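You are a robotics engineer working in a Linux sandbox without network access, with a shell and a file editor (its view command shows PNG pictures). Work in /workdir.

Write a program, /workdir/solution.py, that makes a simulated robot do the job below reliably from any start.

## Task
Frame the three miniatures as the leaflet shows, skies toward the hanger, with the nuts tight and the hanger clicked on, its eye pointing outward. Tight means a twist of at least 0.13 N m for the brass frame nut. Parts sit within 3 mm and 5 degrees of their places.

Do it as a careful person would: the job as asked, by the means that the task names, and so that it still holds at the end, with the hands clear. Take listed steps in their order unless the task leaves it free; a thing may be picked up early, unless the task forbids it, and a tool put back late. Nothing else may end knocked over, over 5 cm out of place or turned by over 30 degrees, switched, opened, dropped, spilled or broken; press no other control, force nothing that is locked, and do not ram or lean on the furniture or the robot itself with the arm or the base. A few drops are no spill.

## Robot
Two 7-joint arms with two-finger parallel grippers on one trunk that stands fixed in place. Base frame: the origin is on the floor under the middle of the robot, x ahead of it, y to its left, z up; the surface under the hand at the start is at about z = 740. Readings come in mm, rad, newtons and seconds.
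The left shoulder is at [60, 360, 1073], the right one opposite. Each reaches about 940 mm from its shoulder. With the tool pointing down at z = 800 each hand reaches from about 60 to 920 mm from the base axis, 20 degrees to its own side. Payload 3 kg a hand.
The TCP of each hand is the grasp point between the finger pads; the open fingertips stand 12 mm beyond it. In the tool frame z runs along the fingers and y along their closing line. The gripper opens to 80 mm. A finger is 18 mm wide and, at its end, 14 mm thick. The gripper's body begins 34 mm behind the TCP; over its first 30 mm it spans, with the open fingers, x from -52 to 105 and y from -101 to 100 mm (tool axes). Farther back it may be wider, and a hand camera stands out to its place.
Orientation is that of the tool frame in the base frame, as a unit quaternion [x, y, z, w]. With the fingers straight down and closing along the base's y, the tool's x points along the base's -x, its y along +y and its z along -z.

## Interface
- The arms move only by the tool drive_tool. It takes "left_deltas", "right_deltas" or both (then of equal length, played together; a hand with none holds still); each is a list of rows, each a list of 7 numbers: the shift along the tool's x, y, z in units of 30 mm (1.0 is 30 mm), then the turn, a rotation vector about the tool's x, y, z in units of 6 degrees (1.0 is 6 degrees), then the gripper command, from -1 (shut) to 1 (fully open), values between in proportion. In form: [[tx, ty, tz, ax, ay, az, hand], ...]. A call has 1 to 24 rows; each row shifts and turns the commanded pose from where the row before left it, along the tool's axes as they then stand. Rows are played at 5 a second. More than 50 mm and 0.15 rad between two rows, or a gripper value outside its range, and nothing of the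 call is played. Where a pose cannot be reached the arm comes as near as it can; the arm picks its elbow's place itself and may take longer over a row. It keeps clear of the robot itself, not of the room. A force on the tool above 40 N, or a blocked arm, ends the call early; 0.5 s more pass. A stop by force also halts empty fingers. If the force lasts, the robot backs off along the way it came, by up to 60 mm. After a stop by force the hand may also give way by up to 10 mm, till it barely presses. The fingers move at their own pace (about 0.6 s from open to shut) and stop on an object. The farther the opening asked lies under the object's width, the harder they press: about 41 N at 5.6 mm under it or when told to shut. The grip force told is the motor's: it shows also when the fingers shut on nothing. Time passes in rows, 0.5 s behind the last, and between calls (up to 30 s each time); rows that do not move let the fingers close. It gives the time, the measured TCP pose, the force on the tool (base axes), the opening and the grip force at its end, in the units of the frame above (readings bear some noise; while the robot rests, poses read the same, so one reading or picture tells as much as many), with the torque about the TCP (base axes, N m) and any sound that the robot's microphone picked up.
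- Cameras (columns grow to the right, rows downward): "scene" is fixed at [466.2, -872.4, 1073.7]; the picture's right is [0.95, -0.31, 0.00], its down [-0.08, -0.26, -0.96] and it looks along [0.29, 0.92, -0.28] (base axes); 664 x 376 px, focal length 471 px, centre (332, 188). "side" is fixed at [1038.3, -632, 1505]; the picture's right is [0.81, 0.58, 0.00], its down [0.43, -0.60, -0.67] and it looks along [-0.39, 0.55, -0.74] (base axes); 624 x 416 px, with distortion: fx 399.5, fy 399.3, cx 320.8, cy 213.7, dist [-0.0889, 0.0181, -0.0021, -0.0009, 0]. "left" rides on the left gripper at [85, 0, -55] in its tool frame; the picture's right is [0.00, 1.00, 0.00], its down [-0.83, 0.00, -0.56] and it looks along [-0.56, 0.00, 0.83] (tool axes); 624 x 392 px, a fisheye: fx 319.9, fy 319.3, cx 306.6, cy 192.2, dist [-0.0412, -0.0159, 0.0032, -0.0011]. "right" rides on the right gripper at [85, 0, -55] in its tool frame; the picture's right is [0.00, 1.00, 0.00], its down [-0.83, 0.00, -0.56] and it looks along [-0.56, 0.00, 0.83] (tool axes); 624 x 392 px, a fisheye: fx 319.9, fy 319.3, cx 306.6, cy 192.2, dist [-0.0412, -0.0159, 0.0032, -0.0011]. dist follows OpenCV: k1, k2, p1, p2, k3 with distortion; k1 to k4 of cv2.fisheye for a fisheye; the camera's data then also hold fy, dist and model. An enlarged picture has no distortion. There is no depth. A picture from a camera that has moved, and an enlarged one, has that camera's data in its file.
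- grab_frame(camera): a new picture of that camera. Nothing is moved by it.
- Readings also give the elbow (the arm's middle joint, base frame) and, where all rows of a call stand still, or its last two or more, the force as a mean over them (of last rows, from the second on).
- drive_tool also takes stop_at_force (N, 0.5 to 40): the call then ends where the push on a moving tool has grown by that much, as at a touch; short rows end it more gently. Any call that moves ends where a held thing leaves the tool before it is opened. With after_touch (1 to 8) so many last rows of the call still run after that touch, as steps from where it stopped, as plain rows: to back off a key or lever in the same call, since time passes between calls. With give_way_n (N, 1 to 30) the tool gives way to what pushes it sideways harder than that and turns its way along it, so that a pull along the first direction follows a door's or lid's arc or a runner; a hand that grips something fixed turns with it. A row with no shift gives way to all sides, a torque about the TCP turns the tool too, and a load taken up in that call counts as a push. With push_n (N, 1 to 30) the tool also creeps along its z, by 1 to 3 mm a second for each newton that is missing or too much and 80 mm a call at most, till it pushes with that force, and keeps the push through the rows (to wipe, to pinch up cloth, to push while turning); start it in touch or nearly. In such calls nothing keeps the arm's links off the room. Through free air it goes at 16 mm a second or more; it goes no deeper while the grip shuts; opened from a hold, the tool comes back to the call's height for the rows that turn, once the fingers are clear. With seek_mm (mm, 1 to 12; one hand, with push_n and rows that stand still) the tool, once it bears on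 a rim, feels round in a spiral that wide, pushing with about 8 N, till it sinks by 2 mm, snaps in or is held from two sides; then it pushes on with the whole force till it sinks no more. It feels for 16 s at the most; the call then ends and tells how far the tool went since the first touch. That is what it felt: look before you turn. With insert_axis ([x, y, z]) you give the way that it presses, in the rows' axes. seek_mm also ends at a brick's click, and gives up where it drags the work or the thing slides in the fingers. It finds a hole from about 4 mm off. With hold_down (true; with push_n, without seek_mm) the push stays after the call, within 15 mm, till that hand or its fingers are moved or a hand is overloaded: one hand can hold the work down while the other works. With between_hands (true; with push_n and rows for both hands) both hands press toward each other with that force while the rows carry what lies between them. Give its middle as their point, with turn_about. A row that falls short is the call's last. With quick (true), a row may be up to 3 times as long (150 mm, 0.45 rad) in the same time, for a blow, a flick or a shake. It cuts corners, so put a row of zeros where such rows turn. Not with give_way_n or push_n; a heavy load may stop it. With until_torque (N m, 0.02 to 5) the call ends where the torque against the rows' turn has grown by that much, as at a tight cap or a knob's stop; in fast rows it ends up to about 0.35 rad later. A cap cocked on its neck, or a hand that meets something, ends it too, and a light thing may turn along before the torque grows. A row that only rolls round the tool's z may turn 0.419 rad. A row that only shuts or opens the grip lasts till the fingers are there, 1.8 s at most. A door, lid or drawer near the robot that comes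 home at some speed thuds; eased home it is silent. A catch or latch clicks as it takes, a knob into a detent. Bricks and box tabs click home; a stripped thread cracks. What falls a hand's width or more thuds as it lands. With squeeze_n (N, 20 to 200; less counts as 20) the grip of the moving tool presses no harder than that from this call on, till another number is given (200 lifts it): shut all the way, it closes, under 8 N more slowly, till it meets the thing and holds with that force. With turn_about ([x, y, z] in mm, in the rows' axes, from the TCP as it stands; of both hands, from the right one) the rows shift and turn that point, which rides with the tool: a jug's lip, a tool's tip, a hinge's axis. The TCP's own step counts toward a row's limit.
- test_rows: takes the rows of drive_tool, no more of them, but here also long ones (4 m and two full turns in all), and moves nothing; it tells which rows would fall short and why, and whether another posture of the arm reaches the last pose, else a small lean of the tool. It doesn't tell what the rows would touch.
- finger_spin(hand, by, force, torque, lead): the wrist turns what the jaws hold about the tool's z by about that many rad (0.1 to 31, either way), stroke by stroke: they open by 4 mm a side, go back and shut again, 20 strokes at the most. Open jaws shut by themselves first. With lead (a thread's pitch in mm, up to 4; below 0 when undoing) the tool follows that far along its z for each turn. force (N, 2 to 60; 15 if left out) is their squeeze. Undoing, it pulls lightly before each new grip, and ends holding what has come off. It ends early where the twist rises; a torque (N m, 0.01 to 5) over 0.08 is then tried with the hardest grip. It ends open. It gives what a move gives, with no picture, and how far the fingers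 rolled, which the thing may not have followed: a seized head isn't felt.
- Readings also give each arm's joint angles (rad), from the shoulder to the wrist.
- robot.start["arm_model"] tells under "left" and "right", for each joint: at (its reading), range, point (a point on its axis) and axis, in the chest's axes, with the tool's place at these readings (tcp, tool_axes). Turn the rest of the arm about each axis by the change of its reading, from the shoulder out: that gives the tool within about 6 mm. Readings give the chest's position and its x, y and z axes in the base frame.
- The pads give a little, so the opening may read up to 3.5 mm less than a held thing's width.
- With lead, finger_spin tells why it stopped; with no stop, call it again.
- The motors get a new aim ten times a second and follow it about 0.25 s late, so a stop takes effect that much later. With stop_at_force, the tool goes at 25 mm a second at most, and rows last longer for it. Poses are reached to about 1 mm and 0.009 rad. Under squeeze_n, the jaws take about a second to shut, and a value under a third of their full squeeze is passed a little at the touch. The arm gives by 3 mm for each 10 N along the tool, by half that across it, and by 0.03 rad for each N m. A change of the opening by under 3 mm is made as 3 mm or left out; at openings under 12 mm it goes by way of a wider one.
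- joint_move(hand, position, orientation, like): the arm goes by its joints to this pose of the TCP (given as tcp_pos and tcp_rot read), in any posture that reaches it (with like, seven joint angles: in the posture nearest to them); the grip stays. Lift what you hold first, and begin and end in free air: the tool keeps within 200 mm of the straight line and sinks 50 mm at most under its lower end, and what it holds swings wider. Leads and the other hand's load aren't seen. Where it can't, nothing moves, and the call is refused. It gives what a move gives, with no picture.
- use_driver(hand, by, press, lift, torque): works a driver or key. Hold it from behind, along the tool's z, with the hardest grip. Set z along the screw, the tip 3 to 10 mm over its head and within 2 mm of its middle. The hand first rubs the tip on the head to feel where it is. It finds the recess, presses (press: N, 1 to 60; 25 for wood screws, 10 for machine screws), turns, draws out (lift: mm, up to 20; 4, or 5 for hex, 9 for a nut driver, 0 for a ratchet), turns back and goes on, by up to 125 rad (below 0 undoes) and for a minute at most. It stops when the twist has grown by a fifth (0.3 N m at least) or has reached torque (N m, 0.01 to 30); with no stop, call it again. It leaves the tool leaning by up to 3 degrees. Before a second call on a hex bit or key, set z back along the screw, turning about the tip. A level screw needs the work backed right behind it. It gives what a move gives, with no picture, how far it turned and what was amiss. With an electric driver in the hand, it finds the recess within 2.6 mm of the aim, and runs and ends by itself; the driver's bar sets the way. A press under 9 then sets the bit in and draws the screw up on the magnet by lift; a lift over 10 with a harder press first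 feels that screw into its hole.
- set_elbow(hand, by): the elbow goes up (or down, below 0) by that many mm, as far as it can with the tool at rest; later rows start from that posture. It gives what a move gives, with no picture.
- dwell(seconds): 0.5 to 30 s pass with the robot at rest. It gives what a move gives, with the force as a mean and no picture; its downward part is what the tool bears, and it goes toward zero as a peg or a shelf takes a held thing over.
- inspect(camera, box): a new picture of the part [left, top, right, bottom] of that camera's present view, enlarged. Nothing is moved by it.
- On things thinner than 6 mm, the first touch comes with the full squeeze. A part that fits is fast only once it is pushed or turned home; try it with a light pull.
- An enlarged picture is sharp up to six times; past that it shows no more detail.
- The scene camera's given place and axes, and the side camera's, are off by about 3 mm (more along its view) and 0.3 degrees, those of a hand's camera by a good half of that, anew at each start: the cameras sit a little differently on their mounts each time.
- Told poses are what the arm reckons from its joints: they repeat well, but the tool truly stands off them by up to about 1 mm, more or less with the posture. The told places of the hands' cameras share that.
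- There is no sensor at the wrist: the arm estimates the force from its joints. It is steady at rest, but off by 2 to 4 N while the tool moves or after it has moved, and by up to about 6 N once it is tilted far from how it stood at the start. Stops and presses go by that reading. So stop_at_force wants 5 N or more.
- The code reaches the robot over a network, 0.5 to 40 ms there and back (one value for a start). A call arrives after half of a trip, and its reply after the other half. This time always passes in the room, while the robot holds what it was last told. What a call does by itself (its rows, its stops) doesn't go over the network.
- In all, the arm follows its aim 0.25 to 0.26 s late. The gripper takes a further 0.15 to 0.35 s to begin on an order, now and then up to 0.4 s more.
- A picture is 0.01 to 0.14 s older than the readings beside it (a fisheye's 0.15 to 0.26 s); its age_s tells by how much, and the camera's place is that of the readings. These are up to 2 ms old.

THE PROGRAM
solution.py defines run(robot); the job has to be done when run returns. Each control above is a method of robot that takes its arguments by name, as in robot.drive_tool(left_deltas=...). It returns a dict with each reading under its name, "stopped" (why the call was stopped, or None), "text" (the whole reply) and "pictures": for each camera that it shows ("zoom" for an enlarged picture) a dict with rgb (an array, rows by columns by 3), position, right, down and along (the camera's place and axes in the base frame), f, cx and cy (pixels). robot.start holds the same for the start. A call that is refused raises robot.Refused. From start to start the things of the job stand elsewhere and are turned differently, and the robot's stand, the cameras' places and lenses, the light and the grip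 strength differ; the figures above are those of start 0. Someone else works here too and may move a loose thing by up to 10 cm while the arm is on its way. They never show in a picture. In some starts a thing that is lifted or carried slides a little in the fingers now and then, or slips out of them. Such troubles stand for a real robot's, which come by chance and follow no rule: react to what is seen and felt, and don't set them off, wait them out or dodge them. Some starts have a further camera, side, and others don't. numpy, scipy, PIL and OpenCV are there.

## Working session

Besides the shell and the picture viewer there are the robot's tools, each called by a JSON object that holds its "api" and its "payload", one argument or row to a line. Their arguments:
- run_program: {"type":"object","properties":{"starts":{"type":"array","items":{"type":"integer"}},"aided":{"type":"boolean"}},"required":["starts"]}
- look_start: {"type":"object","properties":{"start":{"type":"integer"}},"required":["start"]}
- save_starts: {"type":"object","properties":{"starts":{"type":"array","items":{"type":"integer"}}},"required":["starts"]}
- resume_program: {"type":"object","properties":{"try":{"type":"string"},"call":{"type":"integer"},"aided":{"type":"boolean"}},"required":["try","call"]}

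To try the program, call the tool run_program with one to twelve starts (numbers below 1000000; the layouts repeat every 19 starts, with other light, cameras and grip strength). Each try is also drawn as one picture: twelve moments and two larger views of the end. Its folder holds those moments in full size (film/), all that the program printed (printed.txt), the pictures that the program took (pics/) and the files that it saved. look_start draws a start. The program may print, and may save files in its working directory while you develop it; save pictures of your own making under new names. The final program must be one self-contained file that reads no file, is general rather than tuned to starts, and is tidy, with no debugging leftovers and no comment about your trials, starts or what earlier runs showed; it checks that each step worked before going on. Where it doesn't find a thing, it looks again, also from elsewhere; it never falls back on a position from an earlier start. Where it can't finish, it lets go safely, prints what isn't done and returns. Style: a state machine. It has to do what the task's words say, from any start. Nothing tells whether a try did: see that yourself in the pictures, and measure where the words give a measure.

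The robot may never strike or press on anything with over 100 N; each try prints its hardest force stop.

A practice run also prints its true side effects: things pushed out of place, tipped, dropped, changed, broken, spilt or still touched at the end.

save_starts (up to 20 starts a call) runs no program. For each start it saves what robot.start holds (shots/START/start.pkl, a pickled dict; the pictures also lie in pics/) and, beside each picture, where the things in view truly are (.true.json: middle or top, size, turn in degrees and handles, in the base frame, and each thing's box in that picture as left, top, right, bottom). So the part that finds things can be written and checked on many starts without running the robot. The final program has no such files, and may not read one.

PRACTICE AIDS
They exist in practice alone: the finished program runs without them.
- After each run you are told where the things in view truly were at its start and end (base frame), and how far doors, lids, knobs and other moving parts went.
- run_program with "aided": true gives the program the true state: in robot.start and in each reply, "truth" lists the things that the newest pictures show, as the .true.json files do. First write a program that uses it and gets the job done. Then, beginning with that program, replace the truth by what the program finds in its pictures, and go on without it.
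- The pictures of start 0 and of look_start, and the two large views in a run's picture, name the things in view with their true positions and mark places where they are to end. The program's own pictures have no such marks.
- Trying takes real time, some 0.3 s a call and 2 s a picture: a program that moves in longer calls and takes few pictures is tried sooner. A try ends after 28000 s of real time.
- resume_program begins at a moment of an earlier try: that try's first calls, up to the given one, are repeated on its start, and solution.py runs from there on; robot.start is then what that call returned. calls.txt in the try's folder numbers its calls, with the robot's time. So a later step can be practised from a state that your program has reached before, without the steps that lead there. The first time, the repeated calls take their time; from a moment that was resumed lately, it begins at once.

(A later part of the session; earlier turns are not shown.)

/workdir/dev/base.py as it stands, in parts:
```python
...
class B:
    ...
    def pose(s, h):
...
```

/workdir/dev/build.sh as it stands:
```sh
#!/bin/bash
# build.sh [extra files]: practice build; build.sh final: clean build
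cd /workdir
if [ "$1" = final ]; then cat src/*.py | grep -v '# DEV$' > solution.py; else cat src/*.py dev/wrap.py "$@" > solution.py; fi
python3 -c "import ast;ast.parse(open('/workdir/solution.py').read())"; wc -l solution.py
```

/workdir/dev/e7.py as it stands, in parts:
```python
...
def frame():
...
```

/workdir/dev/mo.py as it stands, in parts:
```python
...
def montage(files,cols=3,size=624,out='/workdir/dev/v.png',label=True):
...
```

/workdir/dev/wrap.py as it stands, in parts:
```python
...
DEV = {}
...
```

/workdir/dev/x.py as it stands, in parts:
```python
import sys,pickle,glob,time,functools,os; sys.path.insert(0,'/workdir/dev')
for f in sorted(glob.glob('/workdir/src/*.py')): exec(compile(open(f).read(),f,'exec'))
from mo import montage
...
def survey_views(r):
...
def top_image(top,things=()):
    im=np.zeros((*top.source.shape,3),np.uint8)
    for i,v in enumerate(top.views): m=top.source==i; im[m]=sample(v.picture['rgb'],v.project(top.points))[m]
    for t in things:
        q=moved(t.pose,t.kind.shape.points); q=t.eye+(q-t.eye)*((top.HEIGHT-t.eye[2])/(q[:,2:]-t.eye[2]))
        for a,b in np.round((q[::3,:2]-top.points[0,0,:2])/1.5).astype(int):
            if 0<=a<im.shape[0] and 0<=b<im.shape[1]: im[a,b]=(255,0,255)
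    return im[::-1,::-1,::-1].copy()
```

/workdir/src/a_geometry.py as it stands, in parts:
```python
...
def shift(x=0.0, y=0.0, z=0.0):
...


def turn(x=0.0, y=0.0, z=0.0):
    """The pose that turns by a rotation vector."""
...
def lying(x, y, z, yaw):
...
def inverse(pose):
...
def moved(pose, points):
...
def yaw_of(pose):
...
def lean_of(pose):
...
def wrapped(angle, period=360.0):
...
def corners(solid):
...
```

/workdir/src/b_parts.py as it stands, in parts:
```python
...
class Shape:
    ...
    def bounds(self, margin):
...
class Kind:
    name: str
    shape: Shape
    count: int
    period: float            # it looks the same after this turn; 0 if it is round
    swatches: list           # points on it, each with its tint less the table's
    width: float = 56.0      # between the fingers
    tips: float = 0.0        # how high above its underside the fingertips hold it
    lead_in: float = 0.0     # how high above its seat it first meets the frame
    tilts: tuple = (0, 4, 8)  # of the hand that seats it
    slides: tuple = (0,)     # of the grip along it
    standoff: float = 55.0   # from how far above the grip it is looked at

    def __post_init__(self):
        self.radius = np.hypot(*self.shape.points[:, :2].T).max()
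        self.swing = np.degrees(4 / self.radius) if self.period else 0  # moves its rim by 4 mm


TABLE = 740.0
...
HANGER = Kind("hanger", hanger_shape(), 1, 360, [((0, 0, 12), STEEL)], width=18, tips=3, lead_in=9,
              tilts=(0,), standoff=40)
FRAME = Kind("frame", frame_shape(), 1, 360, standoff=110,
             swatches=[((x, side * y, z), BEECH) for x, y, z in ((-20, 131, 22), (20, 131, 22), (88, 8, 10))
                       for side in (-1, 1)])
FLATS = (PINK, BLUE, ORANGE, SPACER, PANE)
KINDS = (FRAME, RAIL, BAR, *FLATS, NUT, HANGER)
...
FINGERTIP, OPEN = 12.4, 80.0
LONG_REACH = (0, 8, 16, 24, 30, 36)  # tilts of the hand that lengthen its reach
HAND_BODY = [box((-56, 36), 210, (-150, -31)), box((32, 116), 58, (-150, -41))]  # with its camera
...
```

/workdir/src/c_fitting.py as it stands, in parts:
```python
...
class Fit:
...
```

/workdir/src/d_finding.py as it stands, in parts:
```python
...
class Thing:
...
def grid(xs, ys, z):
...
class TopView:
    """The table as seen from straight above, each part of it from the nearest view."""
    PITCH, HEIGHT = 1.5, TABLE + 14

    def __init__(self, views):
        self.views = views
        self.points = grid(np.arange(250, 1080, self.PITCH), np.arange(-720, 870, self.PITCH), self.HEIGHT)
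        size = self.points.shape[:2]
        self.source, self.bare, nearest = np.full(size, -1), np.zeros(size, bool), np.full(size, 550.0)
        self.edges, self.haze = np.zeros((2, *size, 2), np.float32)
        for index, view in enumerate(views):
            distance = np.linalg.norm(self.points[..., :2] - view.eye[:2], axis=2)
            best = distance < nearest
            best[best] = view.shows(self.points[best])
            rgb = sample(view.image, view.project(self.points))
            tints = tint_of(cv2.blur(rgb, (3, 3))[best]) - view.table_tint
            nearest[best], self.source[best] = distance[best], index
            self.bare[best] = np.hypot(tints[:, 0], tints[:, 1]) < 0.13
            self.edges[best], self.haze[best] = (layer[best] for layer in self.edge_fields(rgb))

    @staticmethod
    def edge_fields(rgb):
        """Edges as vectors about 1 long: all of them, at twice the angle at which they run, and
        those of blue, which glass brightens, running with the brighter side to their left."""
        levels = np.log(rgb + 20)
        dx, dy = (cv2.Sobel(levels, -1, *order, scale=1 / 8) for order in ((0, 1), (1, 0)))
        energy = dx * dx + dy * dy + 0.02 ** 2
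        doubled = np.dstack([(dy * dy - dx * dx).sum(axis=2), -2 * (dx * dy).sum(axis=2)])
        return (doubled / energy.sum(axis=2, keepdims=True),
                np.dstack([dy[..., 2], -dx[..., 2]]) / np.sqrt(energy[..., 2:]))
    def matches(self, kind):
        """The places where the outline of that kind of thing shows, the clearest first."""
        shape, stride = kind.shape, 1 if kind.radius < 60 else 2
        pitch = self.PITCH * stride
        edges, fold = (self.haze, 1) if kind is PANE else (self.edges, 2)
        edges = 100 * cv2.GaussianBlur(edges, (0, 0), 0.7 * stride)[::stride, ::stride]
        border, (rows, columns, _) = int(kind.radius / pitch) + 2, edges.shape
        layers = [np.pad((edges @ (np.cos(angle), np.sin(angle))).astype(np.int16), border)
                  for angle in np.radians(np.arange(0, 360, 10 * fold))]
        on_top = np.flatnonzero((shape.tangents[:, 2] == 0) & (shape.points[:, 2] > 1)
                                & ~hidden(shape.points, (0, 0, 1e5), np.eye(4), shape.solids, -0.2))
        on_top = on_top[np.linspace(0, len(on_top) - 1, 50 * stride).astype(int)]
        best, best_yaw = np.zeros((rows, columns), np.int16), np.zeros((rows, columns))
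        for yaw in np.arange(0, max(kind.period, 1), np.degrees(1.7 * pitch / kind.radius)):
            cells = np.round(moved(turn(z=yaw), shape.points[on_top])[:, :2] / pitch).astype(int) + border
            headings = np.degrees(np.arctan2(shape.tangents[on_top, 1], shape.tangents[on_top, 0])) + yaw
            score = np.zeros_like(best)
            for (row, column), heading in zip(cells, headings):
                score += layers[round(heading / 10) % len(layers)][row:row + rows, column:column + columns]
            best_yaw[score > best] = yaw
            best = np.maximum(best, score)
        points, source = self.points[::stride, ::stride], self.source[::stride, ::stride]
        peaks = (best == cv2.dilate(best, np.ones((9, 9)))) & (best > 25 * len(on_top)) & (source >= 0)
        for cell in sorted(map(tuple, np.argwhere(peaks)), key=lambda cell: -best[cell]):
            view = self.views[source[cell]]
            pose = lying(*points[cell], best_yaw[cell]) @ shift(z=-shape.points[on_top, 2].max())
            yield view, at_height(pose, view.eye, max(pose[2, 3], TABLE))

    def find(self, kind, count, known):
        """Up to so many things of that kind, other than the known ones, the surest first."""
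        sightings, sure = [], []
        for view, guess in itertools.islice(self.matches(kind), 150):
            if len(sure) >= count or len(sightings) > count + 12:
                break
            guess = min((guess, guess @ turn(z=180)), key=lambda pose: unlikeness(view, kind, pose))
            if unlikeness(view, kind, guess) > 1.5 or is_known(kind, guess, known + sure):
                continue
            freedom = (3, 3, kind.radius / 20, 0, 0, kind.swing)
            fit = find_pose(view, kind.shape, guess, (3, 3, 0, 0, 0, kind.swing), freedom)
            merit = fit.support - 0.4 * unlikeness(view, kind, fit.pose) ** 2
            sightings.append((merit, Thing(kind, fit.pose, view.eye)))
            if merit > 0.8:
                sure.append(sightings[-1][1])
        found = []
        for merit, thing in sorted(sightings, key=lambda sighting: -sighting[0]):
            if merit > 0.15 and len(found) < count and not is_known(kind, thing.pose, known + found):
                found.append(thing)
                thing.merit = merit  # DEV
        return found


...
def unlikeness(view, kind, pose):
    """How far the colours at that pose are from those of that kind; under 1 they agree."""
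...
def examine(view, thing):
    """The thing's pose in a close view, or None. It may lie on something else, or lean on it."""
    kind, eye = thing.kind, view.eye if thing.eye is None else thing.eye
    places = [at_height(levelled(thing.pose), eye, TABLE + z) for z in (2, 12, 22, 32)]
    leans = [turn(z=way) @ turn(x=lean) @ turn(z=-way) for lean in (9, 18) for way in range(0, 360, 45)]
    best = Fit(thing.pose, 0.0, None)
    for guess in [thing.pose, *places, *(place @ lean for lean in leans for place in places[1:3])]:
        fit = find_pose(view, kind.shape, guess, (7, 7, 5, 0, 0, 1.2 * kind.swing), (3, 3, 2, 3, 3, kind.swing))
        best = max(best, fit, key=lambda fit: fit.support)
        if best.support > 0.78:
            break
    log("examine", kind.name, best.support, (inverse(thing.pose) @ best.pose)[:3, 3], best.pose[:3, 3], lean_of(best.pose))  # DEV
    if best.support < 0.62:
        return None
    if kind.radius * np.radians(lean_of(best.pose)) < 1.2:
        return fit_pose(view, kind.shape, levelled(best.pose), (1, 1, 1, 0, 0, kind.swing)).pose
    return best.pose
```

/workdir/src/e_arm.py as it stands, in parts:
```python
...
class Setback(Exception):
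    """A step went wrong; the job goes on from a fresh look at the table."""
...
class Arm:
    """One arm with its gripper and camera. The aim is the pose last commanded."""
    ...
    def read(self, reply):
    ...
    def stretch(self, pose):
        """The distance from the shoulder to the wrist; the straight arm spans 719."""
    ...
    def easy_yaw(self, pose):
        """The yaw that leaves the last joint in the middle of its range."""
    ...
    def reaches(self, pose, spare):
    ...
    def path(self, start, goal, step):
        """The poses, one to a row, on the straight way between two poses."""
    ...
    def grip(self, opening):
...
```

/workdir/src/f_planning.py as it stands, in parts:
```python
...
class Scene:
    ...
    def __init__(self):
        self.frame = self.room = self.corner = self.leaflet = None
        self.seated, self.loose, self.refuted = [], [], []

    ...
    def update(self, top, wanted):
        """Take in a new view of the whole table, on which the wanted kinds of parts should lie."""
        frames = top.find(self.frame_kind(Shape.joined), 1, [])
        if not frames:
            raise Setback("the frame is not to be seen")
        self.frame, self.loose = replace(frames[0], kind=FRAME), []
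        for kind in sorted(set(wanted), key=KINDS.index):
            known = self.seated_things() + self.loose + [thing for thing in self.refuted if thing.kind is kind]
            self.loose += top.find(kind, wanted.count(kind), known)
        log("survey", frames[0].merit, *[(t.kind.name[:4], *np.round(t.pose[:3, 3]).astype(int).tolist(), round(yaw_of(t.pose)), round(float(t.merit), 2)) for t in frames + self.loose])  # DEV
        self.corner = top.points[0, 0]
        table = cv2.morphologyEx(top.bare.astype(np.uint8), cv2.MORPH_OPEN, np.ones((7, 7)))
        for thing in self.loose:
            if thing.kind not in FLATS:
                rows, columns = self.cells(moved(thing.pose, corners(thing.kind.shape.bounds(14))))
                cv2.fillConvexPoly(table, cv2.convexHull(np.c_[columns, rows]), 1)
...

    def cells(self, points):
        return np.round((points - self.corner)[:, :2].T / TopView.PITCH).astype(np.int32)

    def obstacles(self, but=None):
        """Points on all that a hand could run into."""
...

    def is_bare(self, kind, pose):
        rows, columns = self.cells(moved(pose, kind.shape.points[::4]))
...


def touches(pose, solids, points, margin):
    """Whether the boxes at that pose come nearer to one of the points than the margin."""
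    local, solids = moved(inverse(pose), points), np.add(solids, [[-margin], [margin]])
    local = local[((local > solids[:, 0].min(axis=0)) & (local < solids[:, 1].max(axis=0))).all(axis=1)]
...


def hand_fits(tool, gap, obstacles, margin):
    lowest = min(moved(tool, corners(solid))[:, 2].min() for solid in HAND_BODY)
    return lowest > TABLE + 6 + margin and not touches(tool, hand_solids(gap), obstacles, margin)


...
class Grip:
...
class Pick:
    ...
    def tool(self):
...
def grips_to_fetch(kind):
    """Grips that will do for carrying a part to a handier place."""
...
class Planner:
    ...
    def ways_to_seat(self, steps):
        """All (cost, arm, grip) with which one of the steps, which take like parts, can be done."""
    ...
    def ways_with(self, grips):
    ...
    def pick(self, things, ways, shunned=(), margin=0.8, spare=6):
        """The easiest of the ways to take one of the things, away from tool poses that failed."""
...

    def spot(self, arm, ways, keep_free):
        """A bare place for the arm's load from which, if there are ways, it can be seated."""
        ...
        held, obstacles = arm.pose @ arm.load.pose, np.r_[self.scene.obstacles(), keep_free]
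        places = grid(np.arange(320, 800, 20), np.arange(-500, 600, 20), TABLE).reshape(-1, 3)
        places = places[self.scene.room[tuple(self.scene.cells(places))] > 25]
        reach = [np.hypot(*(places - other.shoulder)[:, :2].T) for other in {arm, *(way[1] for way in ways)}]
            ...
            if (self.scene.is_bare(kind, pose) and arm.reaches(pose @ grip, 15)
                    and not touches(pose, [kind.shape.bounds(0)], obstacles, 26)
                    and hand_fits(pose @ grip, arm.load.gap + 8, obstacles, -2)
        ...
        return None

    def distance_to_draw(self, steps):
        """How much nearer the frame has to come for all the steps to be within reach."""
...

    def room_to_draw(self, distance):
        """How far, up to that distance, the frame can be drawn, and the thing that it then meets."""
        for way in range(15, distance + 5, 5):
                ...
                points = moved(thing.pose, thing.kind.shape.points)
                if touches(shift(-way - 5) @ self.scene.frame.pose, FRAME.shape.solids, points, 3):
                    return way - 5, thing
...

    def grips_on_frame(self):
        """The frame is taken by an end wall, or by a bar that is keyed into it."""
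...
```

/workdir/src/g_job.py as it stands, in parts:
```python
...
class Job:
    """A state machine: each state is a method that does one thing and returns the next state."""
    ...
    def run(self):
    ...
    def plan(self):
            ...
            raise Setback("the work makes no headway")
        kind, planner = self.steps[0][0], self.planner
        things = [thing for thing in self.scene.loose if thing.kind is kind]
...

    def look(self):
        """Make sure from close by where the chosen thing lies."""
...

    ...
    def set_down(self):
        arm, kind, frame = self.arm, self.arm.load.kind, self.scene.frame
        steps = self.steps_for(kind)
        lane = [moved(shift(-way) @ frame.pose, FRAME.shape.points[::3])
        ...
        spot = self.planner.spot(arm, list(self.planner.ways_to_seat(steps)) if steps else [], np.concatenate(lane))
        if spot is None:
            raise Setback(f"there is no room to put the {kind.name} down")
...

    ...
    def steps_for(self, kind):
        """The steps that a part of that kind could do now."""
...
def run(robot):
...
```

```bash
cd /workdir && cat > dev/dry.py <<'E'
exec(open('/workdir/dev/x.py').read())
import types
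def checkpoint(j,s): pass
OUT=[]
def log(*a):
    if a[0]=='pick': OUT.append(f"{a[1][0].upper()}:{a[2][:3]}"+(f"/t{a[5]:.0f}" if a[5]>1 else '')+('/M' if a[7]<0 else '')+('/long' if J.pick.grip.width>70 else '')+(f'/d{J.draw_by}' if a[2]=='frame' else ''))
    if a[0]=='set_down': OUT.append('>(%d,%d)'%tuple(a[1][:2]))
class Fake:
    class Refused(Exception): pass
    def __init__(s,n):
        s.start=pickle.load(open(f'/workdir/shots/{n}/start.pkl','rb')); s.last=dict(s.start); s.P={}; s.n=0; s.rows=0
        for h in('left','right'):
            P=shift(*s.start[h+'_tcp_pos']); P[:3,:3]=Rotation.from_quat(s.start[h+'_tcp_rot']).as_matrix(); s.P[h]=P
    def drive_tool(s,left_deltas=None,right_deltas=None,**kw):
        h='left' if left_deltas else 'right'; s.n+=1; a=J.arms[h=='right']
        for r in left_deltas or right_deltas:
            r=np.array(r); assert np.linalg.norm(r[:3])*30<50 and np.linalg.norm(r[3:6])*6<8.55,r
            s.P[h]=s.P[h]@shift(*r[:3]*30)@turn(*r[3:6]*6); s.rows+=1
            if a.stretch(s.P[h])>717 or abs(wrapped(yaw_of(s.P[h])-a.easy_yaw(s.P[h])))>160: OUT.append('!REACH')
        g=(r[6]+1)*40
        s.last={**s.last,'stopped':None,h+'_tcp_pos':s.P[h][:3,3],h+'_tcp_rot':Rotation.from_matrix(s.P[h][:3,:3]).as_quat(),h+'_finger_gap':g if g>1 else J.pick.grip.width,
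          h+'_joint angles':[0]*6+[np.radians(a.side*wrapped(yaw_of(s.P[h])-a.easy_yaw(s.P[h]))-45)]}
        return s.last
    def finger_spin(s,**kw): return {**s.last,'stopped':'rose to the torque'}
Arm.calibrate=lambda s:True
Arm.look=lambda s,p=None:types.SimpleNamespace(blockers=[])
def survey(s):
    if s.scene.frame: return None
    f=f'/tmp/scene_{r}.pkl'
    if not os.path.exists(f):
        globals().update(REAL); s.scene.update(TopView(survey_views(r)),[k for k,_ in s.steps]); c=s.scene
        pickle.dump((c.frame.pose,[(t.kind.name,t.pose) for t in c.loose],c.room,c.corner,c.leaflet),open(f,'wb'))
    F,lo,*rest=pickle.load(open(f,'rb')); c=s.scene; c.room,c.corner,c.leaflet=rest; F[2,3]=742; c.frame=Thing(FRAME,F)
    c.loose=[Thing([k for k in KINDS if k.name==n][0],P) for n,P in lo]
    for t in c.loose: t.pose[2,3]=752 if t.kind in FLATS else 740
    globals().update(FAKE); return s.plan
REAL={k:globals()[k] for k in('examine','find_pose','unlikeness')}
FAKE=dict(examine=lambda v,t:t.pose,find_pose=lambda v,sh,P,*a:Fit(P,1,np.zeros(6)),unlikeness=lambda *a:0)
Job.survey=survey
for r in eval(sys.argv[1]):
    OUT.clear(); t0=time.time(); R=Fake(int(r.split('start')[1])); J=Job(R); J.run(); print(r,R.n,R.rows,'%.0fs'%(time.time()-t0),' '.join(OUT))
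E
export OMP_NUM_THREADS=1 OPENBLAS_NUM_THREADS=1; (timeout 550 python3 dev/dry.py 'R6[:5]' > /tmp/a.txt 2>&1 &) ; timeout 550 python3 dev/dry.py 'R6[5:]'; sleep 10; cat /tmp/a.txt
```

```text
Setback: no hand can get at the hanger.
006_start8 245 1828 36s L:pin L:blu L:ora L:spa L:spa L:spa L:pan L:pan L:pan L:bar L:bar R:bar R:bar/t8 L:rai L:rai R:nut L:nut R:nut >(560,-60) L:nut R:nut >(580,-40) L:nut
Setback: no hand can get at the pane.
006_start11 92 647 32s L:pin L:blu L:ora L:spa L:spa L:spa L:pan L:pan
The miniatures are framed, the nuts are tight and the hanger is on.
006_start12 271 2084 40s L:pin L:blu L:ora L:spa L:spa L:spa L:pan L:pan L:pan R:bar L:bar/t8 R:bar/t16 L:bar/t16/long >(500,-140) L:bar L:rai L:rai L:nut L:nut L:nut R:nut >(500,-140) L:nut R:han >(500,-140) L:han
Setback: no hand can get at the hanger.
006_start15 230 1685 37s L:pin L:blu L:ora L:spa L:spa L:spa L:pan L:pan L:pan R:bar R:bar R:bar R:bar L:rai L:rai L:nut R:nut R:nut L:nut R:fra/d17
The miniatures are framed, the nuts are tight and the hanger is on.
006_start17 266 2014 48s L:pin L:blu L:ora/t4 L:spa L:spa L:spa/t4 L:pan L:pan L:pan/t4 R:bar R:bar R:bar/t8 R:bar >(480,-260) L:bar L:rai L:fra/d67 L:rai R:nut R:nut R:nut L:nut R:han >(540,-100) L:han
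Setback: there is no room to put the orange miniature down.
006_start0 30 215 25s L:pin L:blu/t8 L:ora
The miniatures are framed, the nuts are tight and the hanger is on.
006_start1 242 1860 32s L:pin L:blu L:ora L:spa L:spa L:spa L:pan L:pan L:pan L:bar L:bar R:bar R:bar L:rai L:rai L:nut R:nut L:nut L:nut R:han
Setback: no hand can get at the nut.
006_start2 282 2106 41s L:fra/d60 L:nut/M >(580,200) L:fra/d30 L:pin L:blu L:ora L:spa L:spa L:spa L:pan L:pan L:pan R:bar/t8 R:bar/t16 R:bar >(600,-180) L:bar R:bar >(600,-220) L:bar L:rai L:rai/t6 L:nut L:nut R:nut >(580,-40) L:nut L:fra/d57
The miniatures are framed, the nuts are tight and the hanger is on.
006_start4 248 1860 36s L:pin L:blu L:ora L:spa L:spa L:spa L:pan L:pan L:pan L:bar L:bar R:bar R:bar R:rai L:rai R:nut L:nut R:nut R:nut >(460,-160) L:nut L:han
Setback: no hand can get at the rail.
006_start7 227 1730 42s L:pin L:blu L:ora >(580,-160) R:ora/t4 L:spa L:spa L:spa >(580,-160) R:spa/t4 L:pan L:pan L:pan >(580,-160) R:pan/t4 R:bar R:bar/t8 R:bar/t24 >(600,-160) L:bar R:bar/t8 >(600,-160) L:bar L:rai L:fra/d90
```

```bash
cd /workdir && cat > dev/t.py <<'E'
exec(open('/workdir/dev/x.py').read())
ims=[]
for n in (8,15,0,2,11,17):
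    r=f'006_start{n}'
    F,lo,room,corner,leaf=pickle.load(open(f'/tmp/scene_{r}.pkl','rb'))
    P,hue,br,src,im=pickle.load(open(f'/tmp/top_{r}.pkl','rb')); im=im[::-1,::-1].copy()
    def put(q,c):
        for a,b in np.round((q[:,:2]-P[0,0,:2])/1.5).astype(int):
            if 0<=a<im.shape[0] and 0<=b<im.shape[1]: im[a,b]=c
    put(leaf,(0,0,255))
    for k,p in lo: put(moved(p,[q for q in KINDS if q.name==k][0].shape.points),(255,0,255))
    print(n,[(k[:2],*p[:2,3].round().tolist(),round(yaw_of(p))) for k,p in lo if k in('nut','hanger')])
    ims.append(im[::-1,::-1][:450,200:1050])
montage(ims,2,850)
E
python3 dev/t.py
```

```text
8 [('nu', 607.0, -38.0, 0), ('nu', 689.0, -198.0, 0), ('nu', 749.0, -219.0, 0), ('nu', 564.0, -114.0, 0), ('ha', 1020.0, 260.0, -164)]
15 [('nu', 580.0, -304.0, 0), ('nu', 441.0, -266.0, 0), ('nu', 522.0, -215.0, 0), ('nu', 548.0, -138.0, 0), ('ha', 1003.0, 193.0, 0)]
0 [('nu', 882.0, -428.0, 0), ('nu', 647.0, -377.0, 0), ('nu', 553.0, -217.0, 0), ('nu', 668.0, -255.0, 0), ('ha', 1041.0, 14.0, 66)]
2 [('nu', 628.0, -35.0, 0), ('nu', 747.0, -197.0, 0), ('nu', 912.0, -137.0, 0), ('nu', 707.0, 77.0, 0), ('ha', 677.0, -120.0, -105)]
11 [('nu', 675.0, -78.0, 0), ('nu', 614.0, -397.0, 0), ('nu', 577.0, -84.0, 0), ('nu', 651.0, -121.0, 0), ('ha', 606.0, -239.0, 29)]
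17 [('nu', 729.0, -244.0, 0), ('nu', 613.0, -124.0, 0), ('nu', 521.0, -164.0, 0), ('nu', 462.0, -186.0, 0), ('ha', 779.0, -171.0, 88)]
```

View /workdir/dev/v.png

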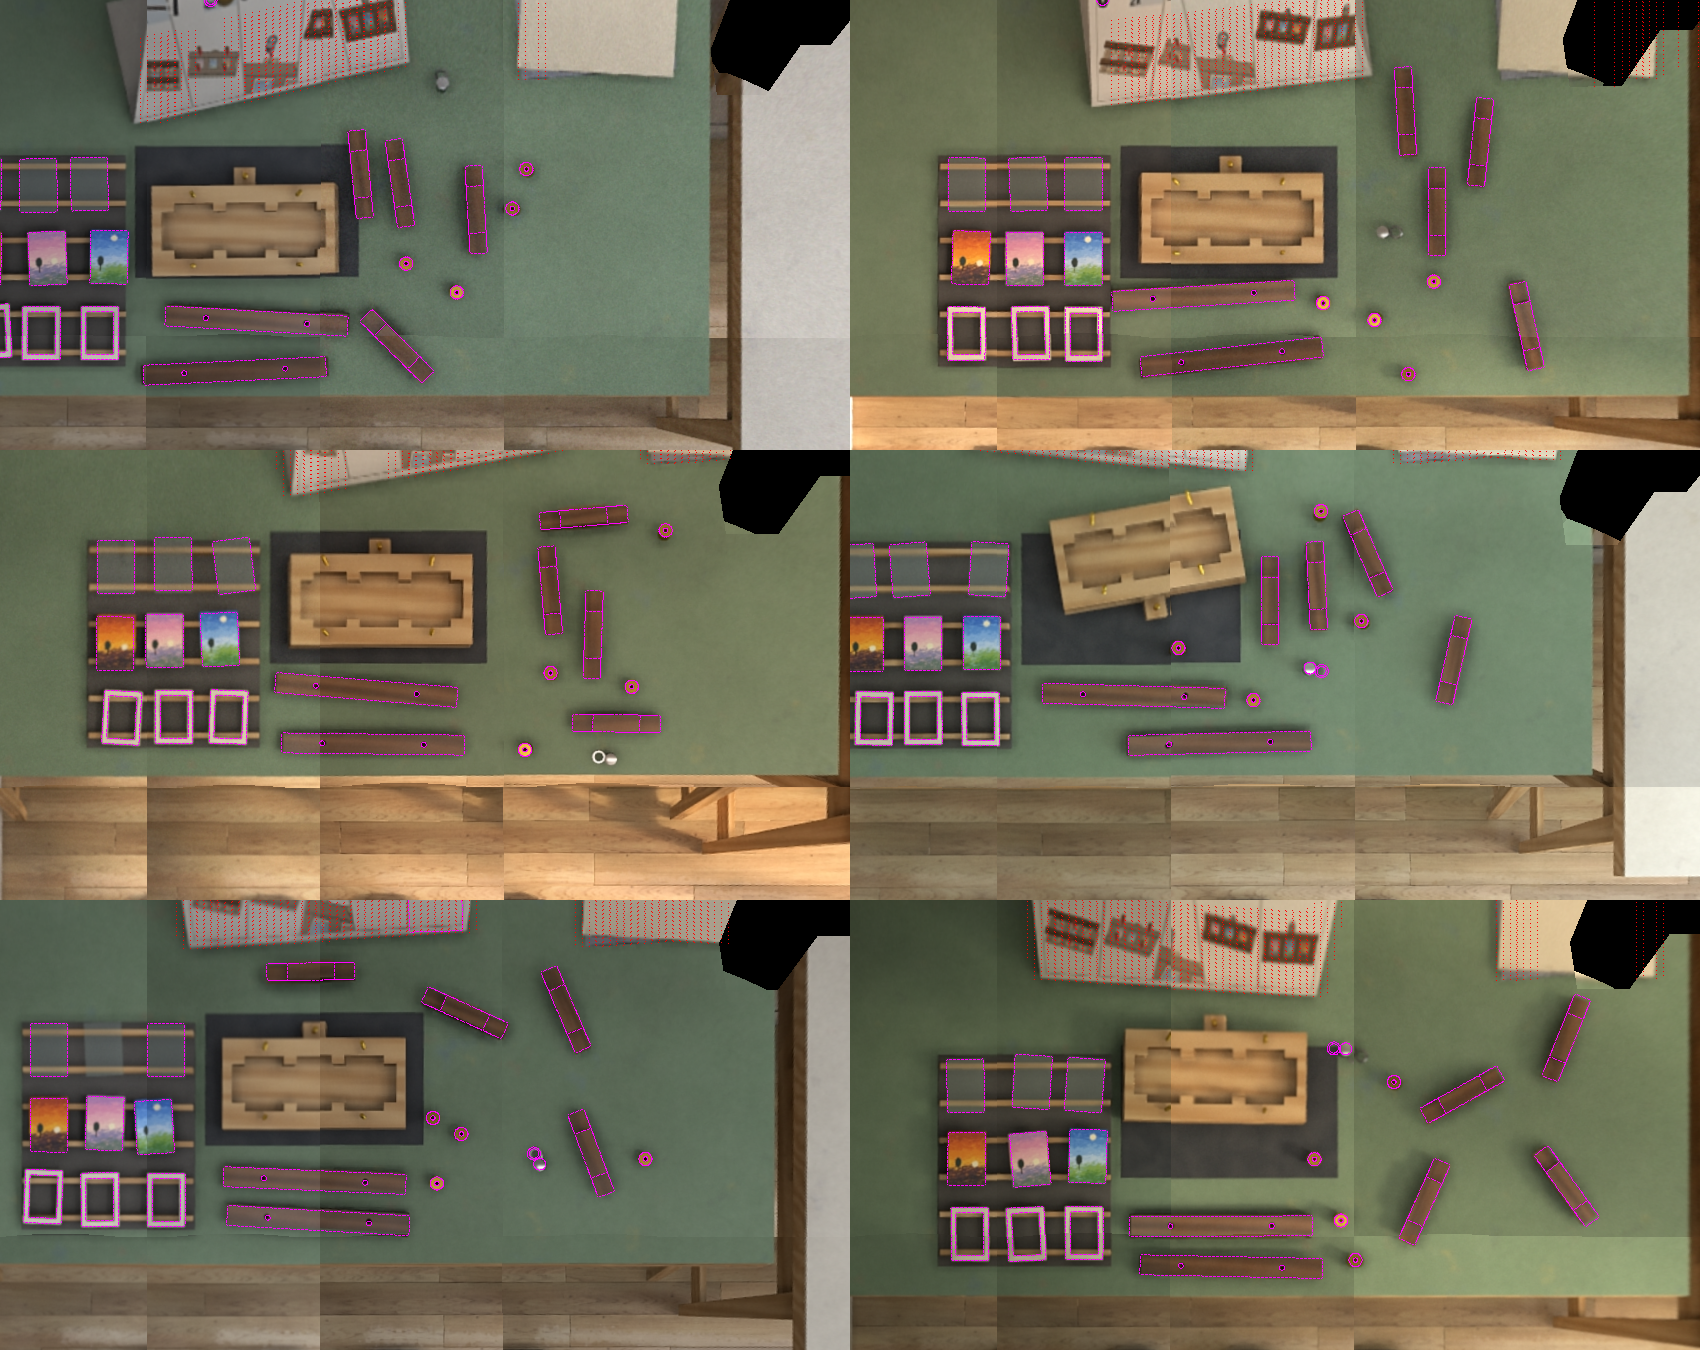

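```bash
cd /workdir && python3 - <<'E'
def sub(p,a,b):
    s=open(p).read(); assert a in s,(p,a); open(p,'w').write(s.replace(a,b))
p='src/d_finding.py'
sub(p,'''        self.source, self.bare, nearest = np.full(size, -1), np.zeros(size, bool), np.full(size, 550.0)''','''        self.source, bare, nearest = np.full(size, -1), np.zeros(size, np.uint8), np.full(size, 550.0)''')
sub(p,"            self.bare[best] = np","            bare[best] = np")
sub(p,'''self.edge_fields(rgb))

''','''self.edge_fields(rgb))
        self.bare = cv2.morphologyEx(bare, cv2.MORPH_OPEN, np.ones((7, 7)))
        between = np.maximum.accumulate(self.bare) & np.maximum.accumulate(self.bare[::-1])[::-1]
        self.on_table = (cv2.dilate(between, np.ones((21, 21))) > 0) & (self.source >= 0)

''')
sub(p,'''        points, source = self.points[::stride, ::stride], self.source[::stride, ::stride]
        peaks = (best == cv2.dilate(best, np.ones((9, 9)))) & (best > 25 * len(on_top)) & (source >= 0)''','''        points, source, on_table = (a[::stride, ::stride] for a in (self.points, self.source, self.on_table))
        peaks = (best == cv2.dilate(best, np.ones((9, 9)))) & (best > 25 * len(on_top)) & on_table''')
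sub(p,'''    best = Fit(thing.pose, 0.0, None)
    for guess in [thing.pose, *places,''','''    turns = [thing.pose @ turn(z=yaw) for yaw in range(0, 360, 45 if kind is HANGER else 360)]
    best = Fit(thing.pose, 0.0, None)
    for guess in [*turns, *places,''')
p='src/f_planning.py'
sub(p,'''        self.corner = top.points[0, 0]
        table = cv2.morphologyEx(top.bare.astype(np.uint8), cv2.MORPH_OPEN, np.ones((7, 7)))
''','''        self.corner, table = top.points[0, 0], top.bare.copy()
''')
sub(p,"obstacles, 26)","obstacles, 11)")
sub(p,"self.scene.cells(places))] > 25]","self.scene.cells(places))] > 20]")
sub(p,"places = grid(np.arange(320, 800, 20), np.arange(-500, 600, 20), TABLE)","places = grid(np.arange(320, 800, 14), np.arange(-500, 600, 14), TABLE)")
sub(p,"touches(shift(-way - 5) @ self.scene.frame.pose","touches(shift(-way - 18) @ self.scene.frame.pose")
sub(p,"the frame can be drawn, and the thing that it then meets.","the frame can be drawn and leave a finger's room, and what stops it.")
p='src/g_job.py'
s=open(p).read(); a=s.index('        kind, planner = self.steps[0][0]'); b=s.index('    def look(self)')
s=s[:a]+'''        kind = self.steps[0][0]
        things = [thing for thing in self.scene.loose if thing.kind is kind]
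        if not things:
            self.scene.refuted.clear()
            raise Setback(f"no {kind.name} is to be seen")
        for margin in (0.8, -2.5):
            for choice in self.choices(things):
                self.pick = self.planner.pick(*choice, self.shunned, margin)
                if self.pick:
                    log("pick", self.pick.arm.name, self.pick.thing.kind.name, self.pick.tool[:3, 3], yaw_of(self.pick.tool), lean_of(self.pick.tool), self.pick.arm.stretch(self.pick.tool), margin)  # DEV
                    return self.look
        self.scene.refuted += things
        raise Setback(f"no hand can get at the {kind.name}")

    def choices(self, things):
        """What could be taken to get one of the things seated, and in which ways, the best first."""
        planner, kind = self.planner, things[0].kind
        ways = list(planner.ways_to_seat(self.steps_for(kind)))
        yield things, ways
        self.draw_by, blocker = planner.room_to_draw(planner.distance_to_draw(self.steps))
        if self.draw_by >= 15:
            yield [self.scene.frame], planner.ways_with(planner.grips_on_frame())
        if ways:
            yield things, planner.ways_with(grips_to_fetch(kind))
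        elif blocker:
            yield [blocker], planner.ways_with(grips_to_fetch(blocker.kind))

'''+s[b:]
open(p,'w').write(s)
E
cat > dev/ed.py <<'E'
def sub(p,a,b):
    p=[f for f in __import__('glob').glob('/workdir/src/*.py') if f.split('/')[-1][0]==p][0] if len(p)==1 else p
    s=open(p).read(); assert s.count(a)==1,(p,a,s.count(a)); open(p,'w').write(s.replace(a,b))
def between(p,a,b,new):
    p=[f for f in __import__('glob').glob('/workdir/src/*.py') if f.split('/')[-1][0]==p][0] if len(p)==1 else p
    s=open(p).read(); i=s.index(a); j=s.index(b,i+1) if b else len(s); open(p,'w').write(s[:i]+new+s[j:])
E
rm /tmp/scene_*; export OMP_NUM_THREADS=1 OPENBLAS_NUM_THREADS=1; (timeout 550 python3 dev/dry.py 'R6[:5]' > /tmp/a.txt 2>&1 &) ; timeout 550 python3 dev/dry.py 'R6[5:]'; sleep 20; cat /tmp/a.txt
```

```text
The miniatures are framed, the nuts are tight and the hanger is on.
006_start8 261 1955 37s L:pin L:blu L:ora L:spa/t8 L:spa L:spa/t8 L:pan L:pan L:pan L:bar L:bar R:bar R:bar/t8 L:rai L:rai R:nut L:nut R:nut >(558,-66) L:nut R:nut >(572,-52) L:nut L:han
The miniatures are framed, the nuts are tight and the hanger is on.
006_start11 267 2004 38s L:pin L:blu L:ora L:spa L:spa L:spa L:pan L:pan L:pan R:bar/t8 R:bar R:bar/t16 L:fra/d27 L:bar/t36/long >(516,-122) L:bar L:rai L:rai R:nut L:nut L:nut R:nut R:han >(516,-122) L:han
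The miniatures are framed, the nuts are tight and the hanger is on.
006_start12 271 2084 42s L:pin L:blu L:ora L:spa L:spa L:spa L:pan L:pan L:pan R:bar L:bar/t8 R:bar/t16 L:bar/t16/long >(558,-80) L:bar L:rai L:rai L:nut L:nut L:nut R:nut >(488,-136) L:nut R:han >(502,-136) L:han
Setback: no hand can get at the hanger.
006_start15 230 1685 34s L:pin L:blu L:ora L:spa L:spa L:spa L:pan L:pan L:pan R:bar R:bar R:bar R:bar L:rai L:rai L:nut R:nut R:nut L:nut R:fra/d17
The miniatures are framed, the nuts are tight and the hanger is on.
006_start17 258 1969 40s L:pin L:blu L:ora/t4 L:spa L:spa L:spa/t4 L:pan L:pan L:pan/t4 R:bar R:bar R:bar/t8 L:fra/d67 R:bar R:rai L:rai R:nut R:nut R:nut L:nut R:han >(530,-108) L:han
Setback: there is no room to put the orange miniature down.
006_start0 38 255 28s L:pin L:blu/t8 L:fra/d15 L:ora
The miniatures are framed, the nuts are tight and the hanger is on.
006_start1 242 1860 31s L:pin L:blu L:ora L:spa L:spa L:spa L:pan L:pan L:pan L:bar L:bar R:bar R:bar L:rai L:rai L:nut R:nut L:nut L:nut R:han
Setback: no hand can get at the nut.
006_start2 294 2223 45s L:fra/d50 L:nut >(586,186) L:fra/d30 L:pin/t4 L:blu L:ora L:spa L:spa L:spa/t4 L:pan L:pan L:pan/t4 R:bar/t8 R:bar >(670,-80) L:bar R:bar >(600,-164) L:bar R:bar >(670,-80) L:bar L:rai L:fra/d67 L:rai L:nut R:nut R:nut >(586,-38) L:nut
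The miniatures are framed, the nuts are tight and the hanger is on.
006_start4 248 1859 35s L:pin L:blu L:ora L:spa L:spa L:spa L:pan L:pan L:pan L:bar L:bar R:bar R:bar R:rai L:rai R:nut L:nut R:nut R:nut >(474,-150) L:nut L:han
The miniatures are framed, the nuts are tight and the hanger is on.
006_start7 285 2111 35s L:pin L:blu L:fra/d20 L:ora/t8 L:spa L:spa L:spa/t8 L:pan L:pan L:pan/t8 R:bar R:bar R:bar/t16 R:bar/t24 >(600,-136) L:bar L:rai L:fra/d60 L:rai/M R:nut R:nut R:nut R:nut >(544,-94) L:nut R:han >(558,-66) L:han
```

```bash
cd /workdir && cat > dev/t.py <<'E'
import sys; sys.argv=['',"['006_start2']"]
exec(open('/workdir/dev/dry.py').read())
print([(t.kind.name,t.pose[:3,3]) for t in J.scene.loose],J.scene.frame.pose[:3,3],[s[1][:3,3] for s in J.steps],len(list(J.planner.ways_to_seat(J.steps[:1]))),J.planner.distance_to_draw(J.steps))
F,lo,room,corner,leaf=pickle.load(open(f'/tmp/scene_006_start15.pkl','rb')); print(lo[-1])
E
python3 dev/t.py | tail -6
```

```text
006_start2 294 2223 22s L:fra/d50 L:nut >(586,186) L:fra/d30 L:pin/t4 L:blu L:ora L:spa L:spa L:spa/t4 L:pan L:pan L:pan/t4 R:bar/t8 R:bar >(670,-80) L:bar R:bar >(600,-164) L:bar R:bar >(670,-80) L:bar L:rai L:fra/d67 L:rai L:nut R:nut R:nut >(586,-38) L:nut
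[('nut', array([ 911.89, -136.75,  740.  ])), ('hanger', array([ 676.72, -120.11,  740.  ]))] [701.56 123.88 742.  ] [array([-51.,  76.,  32.]), array([81.9,  0. , 10. ])] 24 0
('hanger', array([[   0.17,   -0.99,    0.  , 1075.54],
       [   0.99,    0.17,   -0.  , -170.3 ],
       [   0.  ,    0.  ,    1.  ,  742.32],
       [   0.  ,    0.  ,    0.  ,    1.  ]]))
```

```bash
cd /workdir && python3 - <<'E'
exec(open('dev/ed.py').read())
sub('d',"        self.on_table = (cv2.dilate(between, np.ones((21, 21))) > 0) & (self.source >= 0)\n","        self.on_table = (cv2.dilate(between, np.ones((21, 1))) > 0) & (self.source >= 0) & (self.points[..., 0] < 1020)\n\n    def cells(self, points):\n        cells = np.round((points - self.points[0, 0])[:, :2] / self.PITCH).astype(np.int32)\n        return tuple(np.clip(cells, 0, np.int32(self.bare.shape) - 1).T)\n")
sub('d','''            merit = fit.support - 0.4 * unlikeness(view, kind, fit.pose) ** 2
''','''            alone = self.bare[self.cells(moved(fit.pose, corners(kind.shape.bounds(5))))].mean()
            merit = fit.support - 0.4 * unlikeness(view, kind, fit.pose) ** 2 + 0.15 * alone
''')
sub('d',"if merit > 0.8:","if merit > 0.88:")
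# one grid for all top views
sub('d','''    PITCH, HEIGHT = 1.5, TABLE + 14
''','''    PITCH = 1.5
    points = grid(np.arange(250, 1080, PITCH), np.arange(-720, 870, PITCH), TABLE + 14)
''')
sub('d',"        self.points = grid(np.arange(250, 1080, self.PITCH), np.arange(-720, 870, self.PITCH), self.HEIGHT)\n","")
between('d',"    def cells(self","    @staticmethod\n    def edge_fields",'''    @classmethod
    def cells(cls, points):
        cells = np.round((points - cls.points[0, 0])[:, :2] / cls.PITCH)
        return tuple(np.clip(cells, 0, np.subtract(cls.points.shape[:2], 1)).T.astype(np.int32))

''')
sub('f',"self.frame = self.room = self.corner = self.leaflet","self.frame = self.room = self.leaflet")
sub('f',"self.corner, table = top.points[0, 0], top.bare.copy()","table = top.bare.copy()")
sub('f',"rows, columns = self.cells(moved(thing.pose, corners","rows, columns = top.cells(moved(thing.pose, corners")
between('f',"    def cells(self","    def obstacles","")
between('f',"    def is_bare","\n\ndef touches",'''    def room_at(self, points):
        """How far the bare table stretches round each of the points."""
        return self.room[TopView.cells(points)]
''')
sub('f',"lowest > TABLE + 6 + margin","lowest > TABLE + 4 + margin")
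sub('b',"(0, 8, 16, 24, 30, 36)","(0, 8, 16, 24, 30, 36, 40)")
sub('b',"tilts: tuple = (0, 4, 8) ","tilts: tuple = (0, 4, 8, 12) ")
between('f',"    def spot(self","    def distance_to_draw",'''    def spot(self, arm, kind, held, grip, ways, keep_free):
        """A bare place near the held pose for a part in that grip; if there are ways to seat it, a
        place where one of them can take it."""
        obstacles = np.r_[self.scene.obstacles(), keep_free]
        places = grid(np.arange(320, 800, 14), np.arange(-600, 600, 14), TABLE).reshape(-1, 3)
        places = places[self.scene.room_at(places) > 20]
        reach = [np.hypot(*(places - other.shoulder)[:, :2].T) for other in {arm, *(way[1] for way in ways)}]
        costs = np.maximum(np.max(reach, axis=0), 660) + 0.4 * np.hypot(*(places - held[:3, 3])[:, :2].T)
        options = [(cost + abs(yaw), place, yaw) for cost, place in zip(costs, places) for yaw in range(-90, 91, 30)]
        for _, place, yaw in sorted(options, key=lambda option: option[0]):
            pose = lying(*place, yaw_of(held) + yaw)
            if (self.scene.room_at(moved(pose, kind.shape.points[::4])).min() > 10
                    and arm.reaches(pose @ grip.pose, 15)
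                    and not touches(pose, [kind.shape.bounds(0)], obstacles, 11)
                    and hand_fits(pose @ grip.pose, grip.width + 12, obstacles, -2.5)
                    and (not ways or self.pick([Thing(kind, pose)], ways, margin=3, spare=16))):
                return pose
        return None

    def lane(self, steps):
        """Points on the way along which the frame has yet to be drawn."""
        return np.concatenate([moved(shift(-way) @ self.scene.frame.pose, FRAME.shape.points[::3])
                               for way in np.linspace(0, 1.15 * self.distance_to_draw(steps), 5)])

''')
sub('g','''        for margin in (0.8, -2.5):
            for choice in self.choices(things):
                self.pick = self.planner.pick(*choice, self.shunned, margin)
                if self.pick:
''','''        for margin, spare in ((0.8, 8), (-2.5, 3)):
            for self.pick in self.choices(things, self.shunned, margin, spare):
                if self.pick:
''')
between('g',"    def choices(self","    def look(self",'''    def choices(self, things, *terms):
        """The picks that would help to get one of the things seated, the best first."""
        planner, kind = self.planner, things[0].kind
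        ways = list(planner.ways_to_seat(self.steps_for(kind)))
        yield planner.pick(things, ways, *terms)
        self.draw_by, blocker = planner.room_to_draw(planner.distance_to_draw(self.steps))
        if self.draw_by >= 15:
            yield planner.pick([self.scene.frame], planner.ways_with(planner.grips_on_frame()), *terms)
        pick = ways and planner.pick(things, planner.ways_with(grips_to_fetch(kind)), *terms)
        if pick and planner.spot(pick.arm, kind, pick.thing.pose, pick.grip, ways, planner.lane(self.steps)) is not None:
            yield pick
        if blocker:
            yield planner.pick([blocker], planner.ways_with(grips_to_fetch(blocker.kind)), *terms)

''')
between('g',"        arm, kind, frame = self.arm, self.arm.load.kind, self.scene.frame\n        steps","        if spot is None",'''        arm, kind, planner = self.arm, self.arm.load.kind, self.planner
        steps, grip = self.steps_for(kind), Grip(inverse(arm.load.pose), arm.load.gap, 0)
        ways = list(planner.ways_to_seat(steps)) if steps and self.setbacks < 3 else []
        spot = planner.spot(arm, kind, arm.pose @ arm.load.pose, grip, ways, planner.lane(self.steps))
''')
sub('dev/x.py',"top.HEIGHT","754")
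sub('dev/dry.py',"c.room,c.corner,c.leaflet),open","c.room,0,c.leaflet),open")
E
rm /tmp/scene_*; export OMP_NUM_THREADS=1 OPENBLAS_NUM_THREADS=1; (timeout 550 python3 dev/dry.py 'R6[:5]' > /tmp/a.txt 2>&1 &) ; timeout 550 python3 dev/dry.py 'R6[5:]' | grep -v "^The" | cut -c1-30; sleep 20; grep -A1 -e Setb -e start[02] /tmp/a.txt; dev/build.sh
```

```text
006_start8 274 2091 30s L:pin 
006_start11 267 2004 33s L:pin
006_start12 271 2083 34s L:pin
006_start15 245 1815 33s L:pin
006_start17 258 1969 33s L:pin
006_start0 282 2090 36s L:pin L:blu/t8 L:fra/d15 R:rai >(712,-194) L:fra/d90 L:ora L:spa L:spa L:spa L:pan L:pan L:pan R:bar R:bar R:bar R:bar/t24/long >(600,-292) R:bar R:rai R:rai R:nut R:nut R:nut R:nut/t16 >(544,-82) L:nut R:han
The miniatures are framed, the nuts are tight and the hanger is on.
1451 solution.py
```

```bash
cd /workdir && sleep 20; cat /tmp/a.txt | cut -c1-420
```

```text
The miniatures are framed, the nuts are tight and the hanger is on.
006_start0 282 2090 36s L:pin L:blu/t8 L:fra/d15 R:rai >(712,-194) L:fra/d90 L:ora L:spa L:spa L:spa L:pan L:pan L:pan R:bar R:bar R:bar R:bar/t24/long >(600,-292) R:bar R:rai R:rai R:nut R:nut R:nut R:nut/t16 >(544,-82) L:nut R:han
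The miniatures are framed, the nuts are tight and the hanger is on.
006_start1 242 1860 28s L:pin L:blu L:ora L:spa L:spa L:spa L:pan L:pan L:pan L:bar L:bar R:bar R:bar L:rai L:rai L:nut R:nut L:nut L:nut R:han
The miniatures are framed, the nuts are tight and the hanger is on.
006_start2 335 2578 37s L:fra/d50 L:nut >(586,184) L:fra/d30 L:pin/t4 L:blu L:ora L:spa L:spa L:spa/t4 L:pan L:pan L:pan/t4 R:bar/t8 R:bar >(670,-68) L:bar R:bar >(600,-166) L:bar R:bar/t8 >(712,-68) L:bar L:rai L:fra/d67 L:rai L:nut R:nut R:nut >(572,-54) L:nut R:nut/t36/M >(614,2) L:nut R:han
The miniatures are framed, the nuts are tight and the hanger is on.
006_start4 248 1858 31s L:pin L:blu L:ora L:spa L:spa L:spa L:pan L:pan L:pan L:bar L:bar R:bar R:bar R:rai L:rai R:nut L:nut R:nut R:nut >(474,-152) L:nut L:han
The miniatures are framed, the nuts are tight and the hanger is on.
006_start7 287 2159 33s L:pin L:blu L:ora/t12 L:spa L:spa L:spa/t12 L:pan L:pan L:pan/t12 R:bar R:bar/t8 L:fra/d20 R:bar/t16 R:bar/t24 >(600,-138) L:bar L:rai L:fra/d60 L:rai/M R:nut R:nut R:nut R:nut >(544,-96) L:nut R:han >(558,-68) L:han
```

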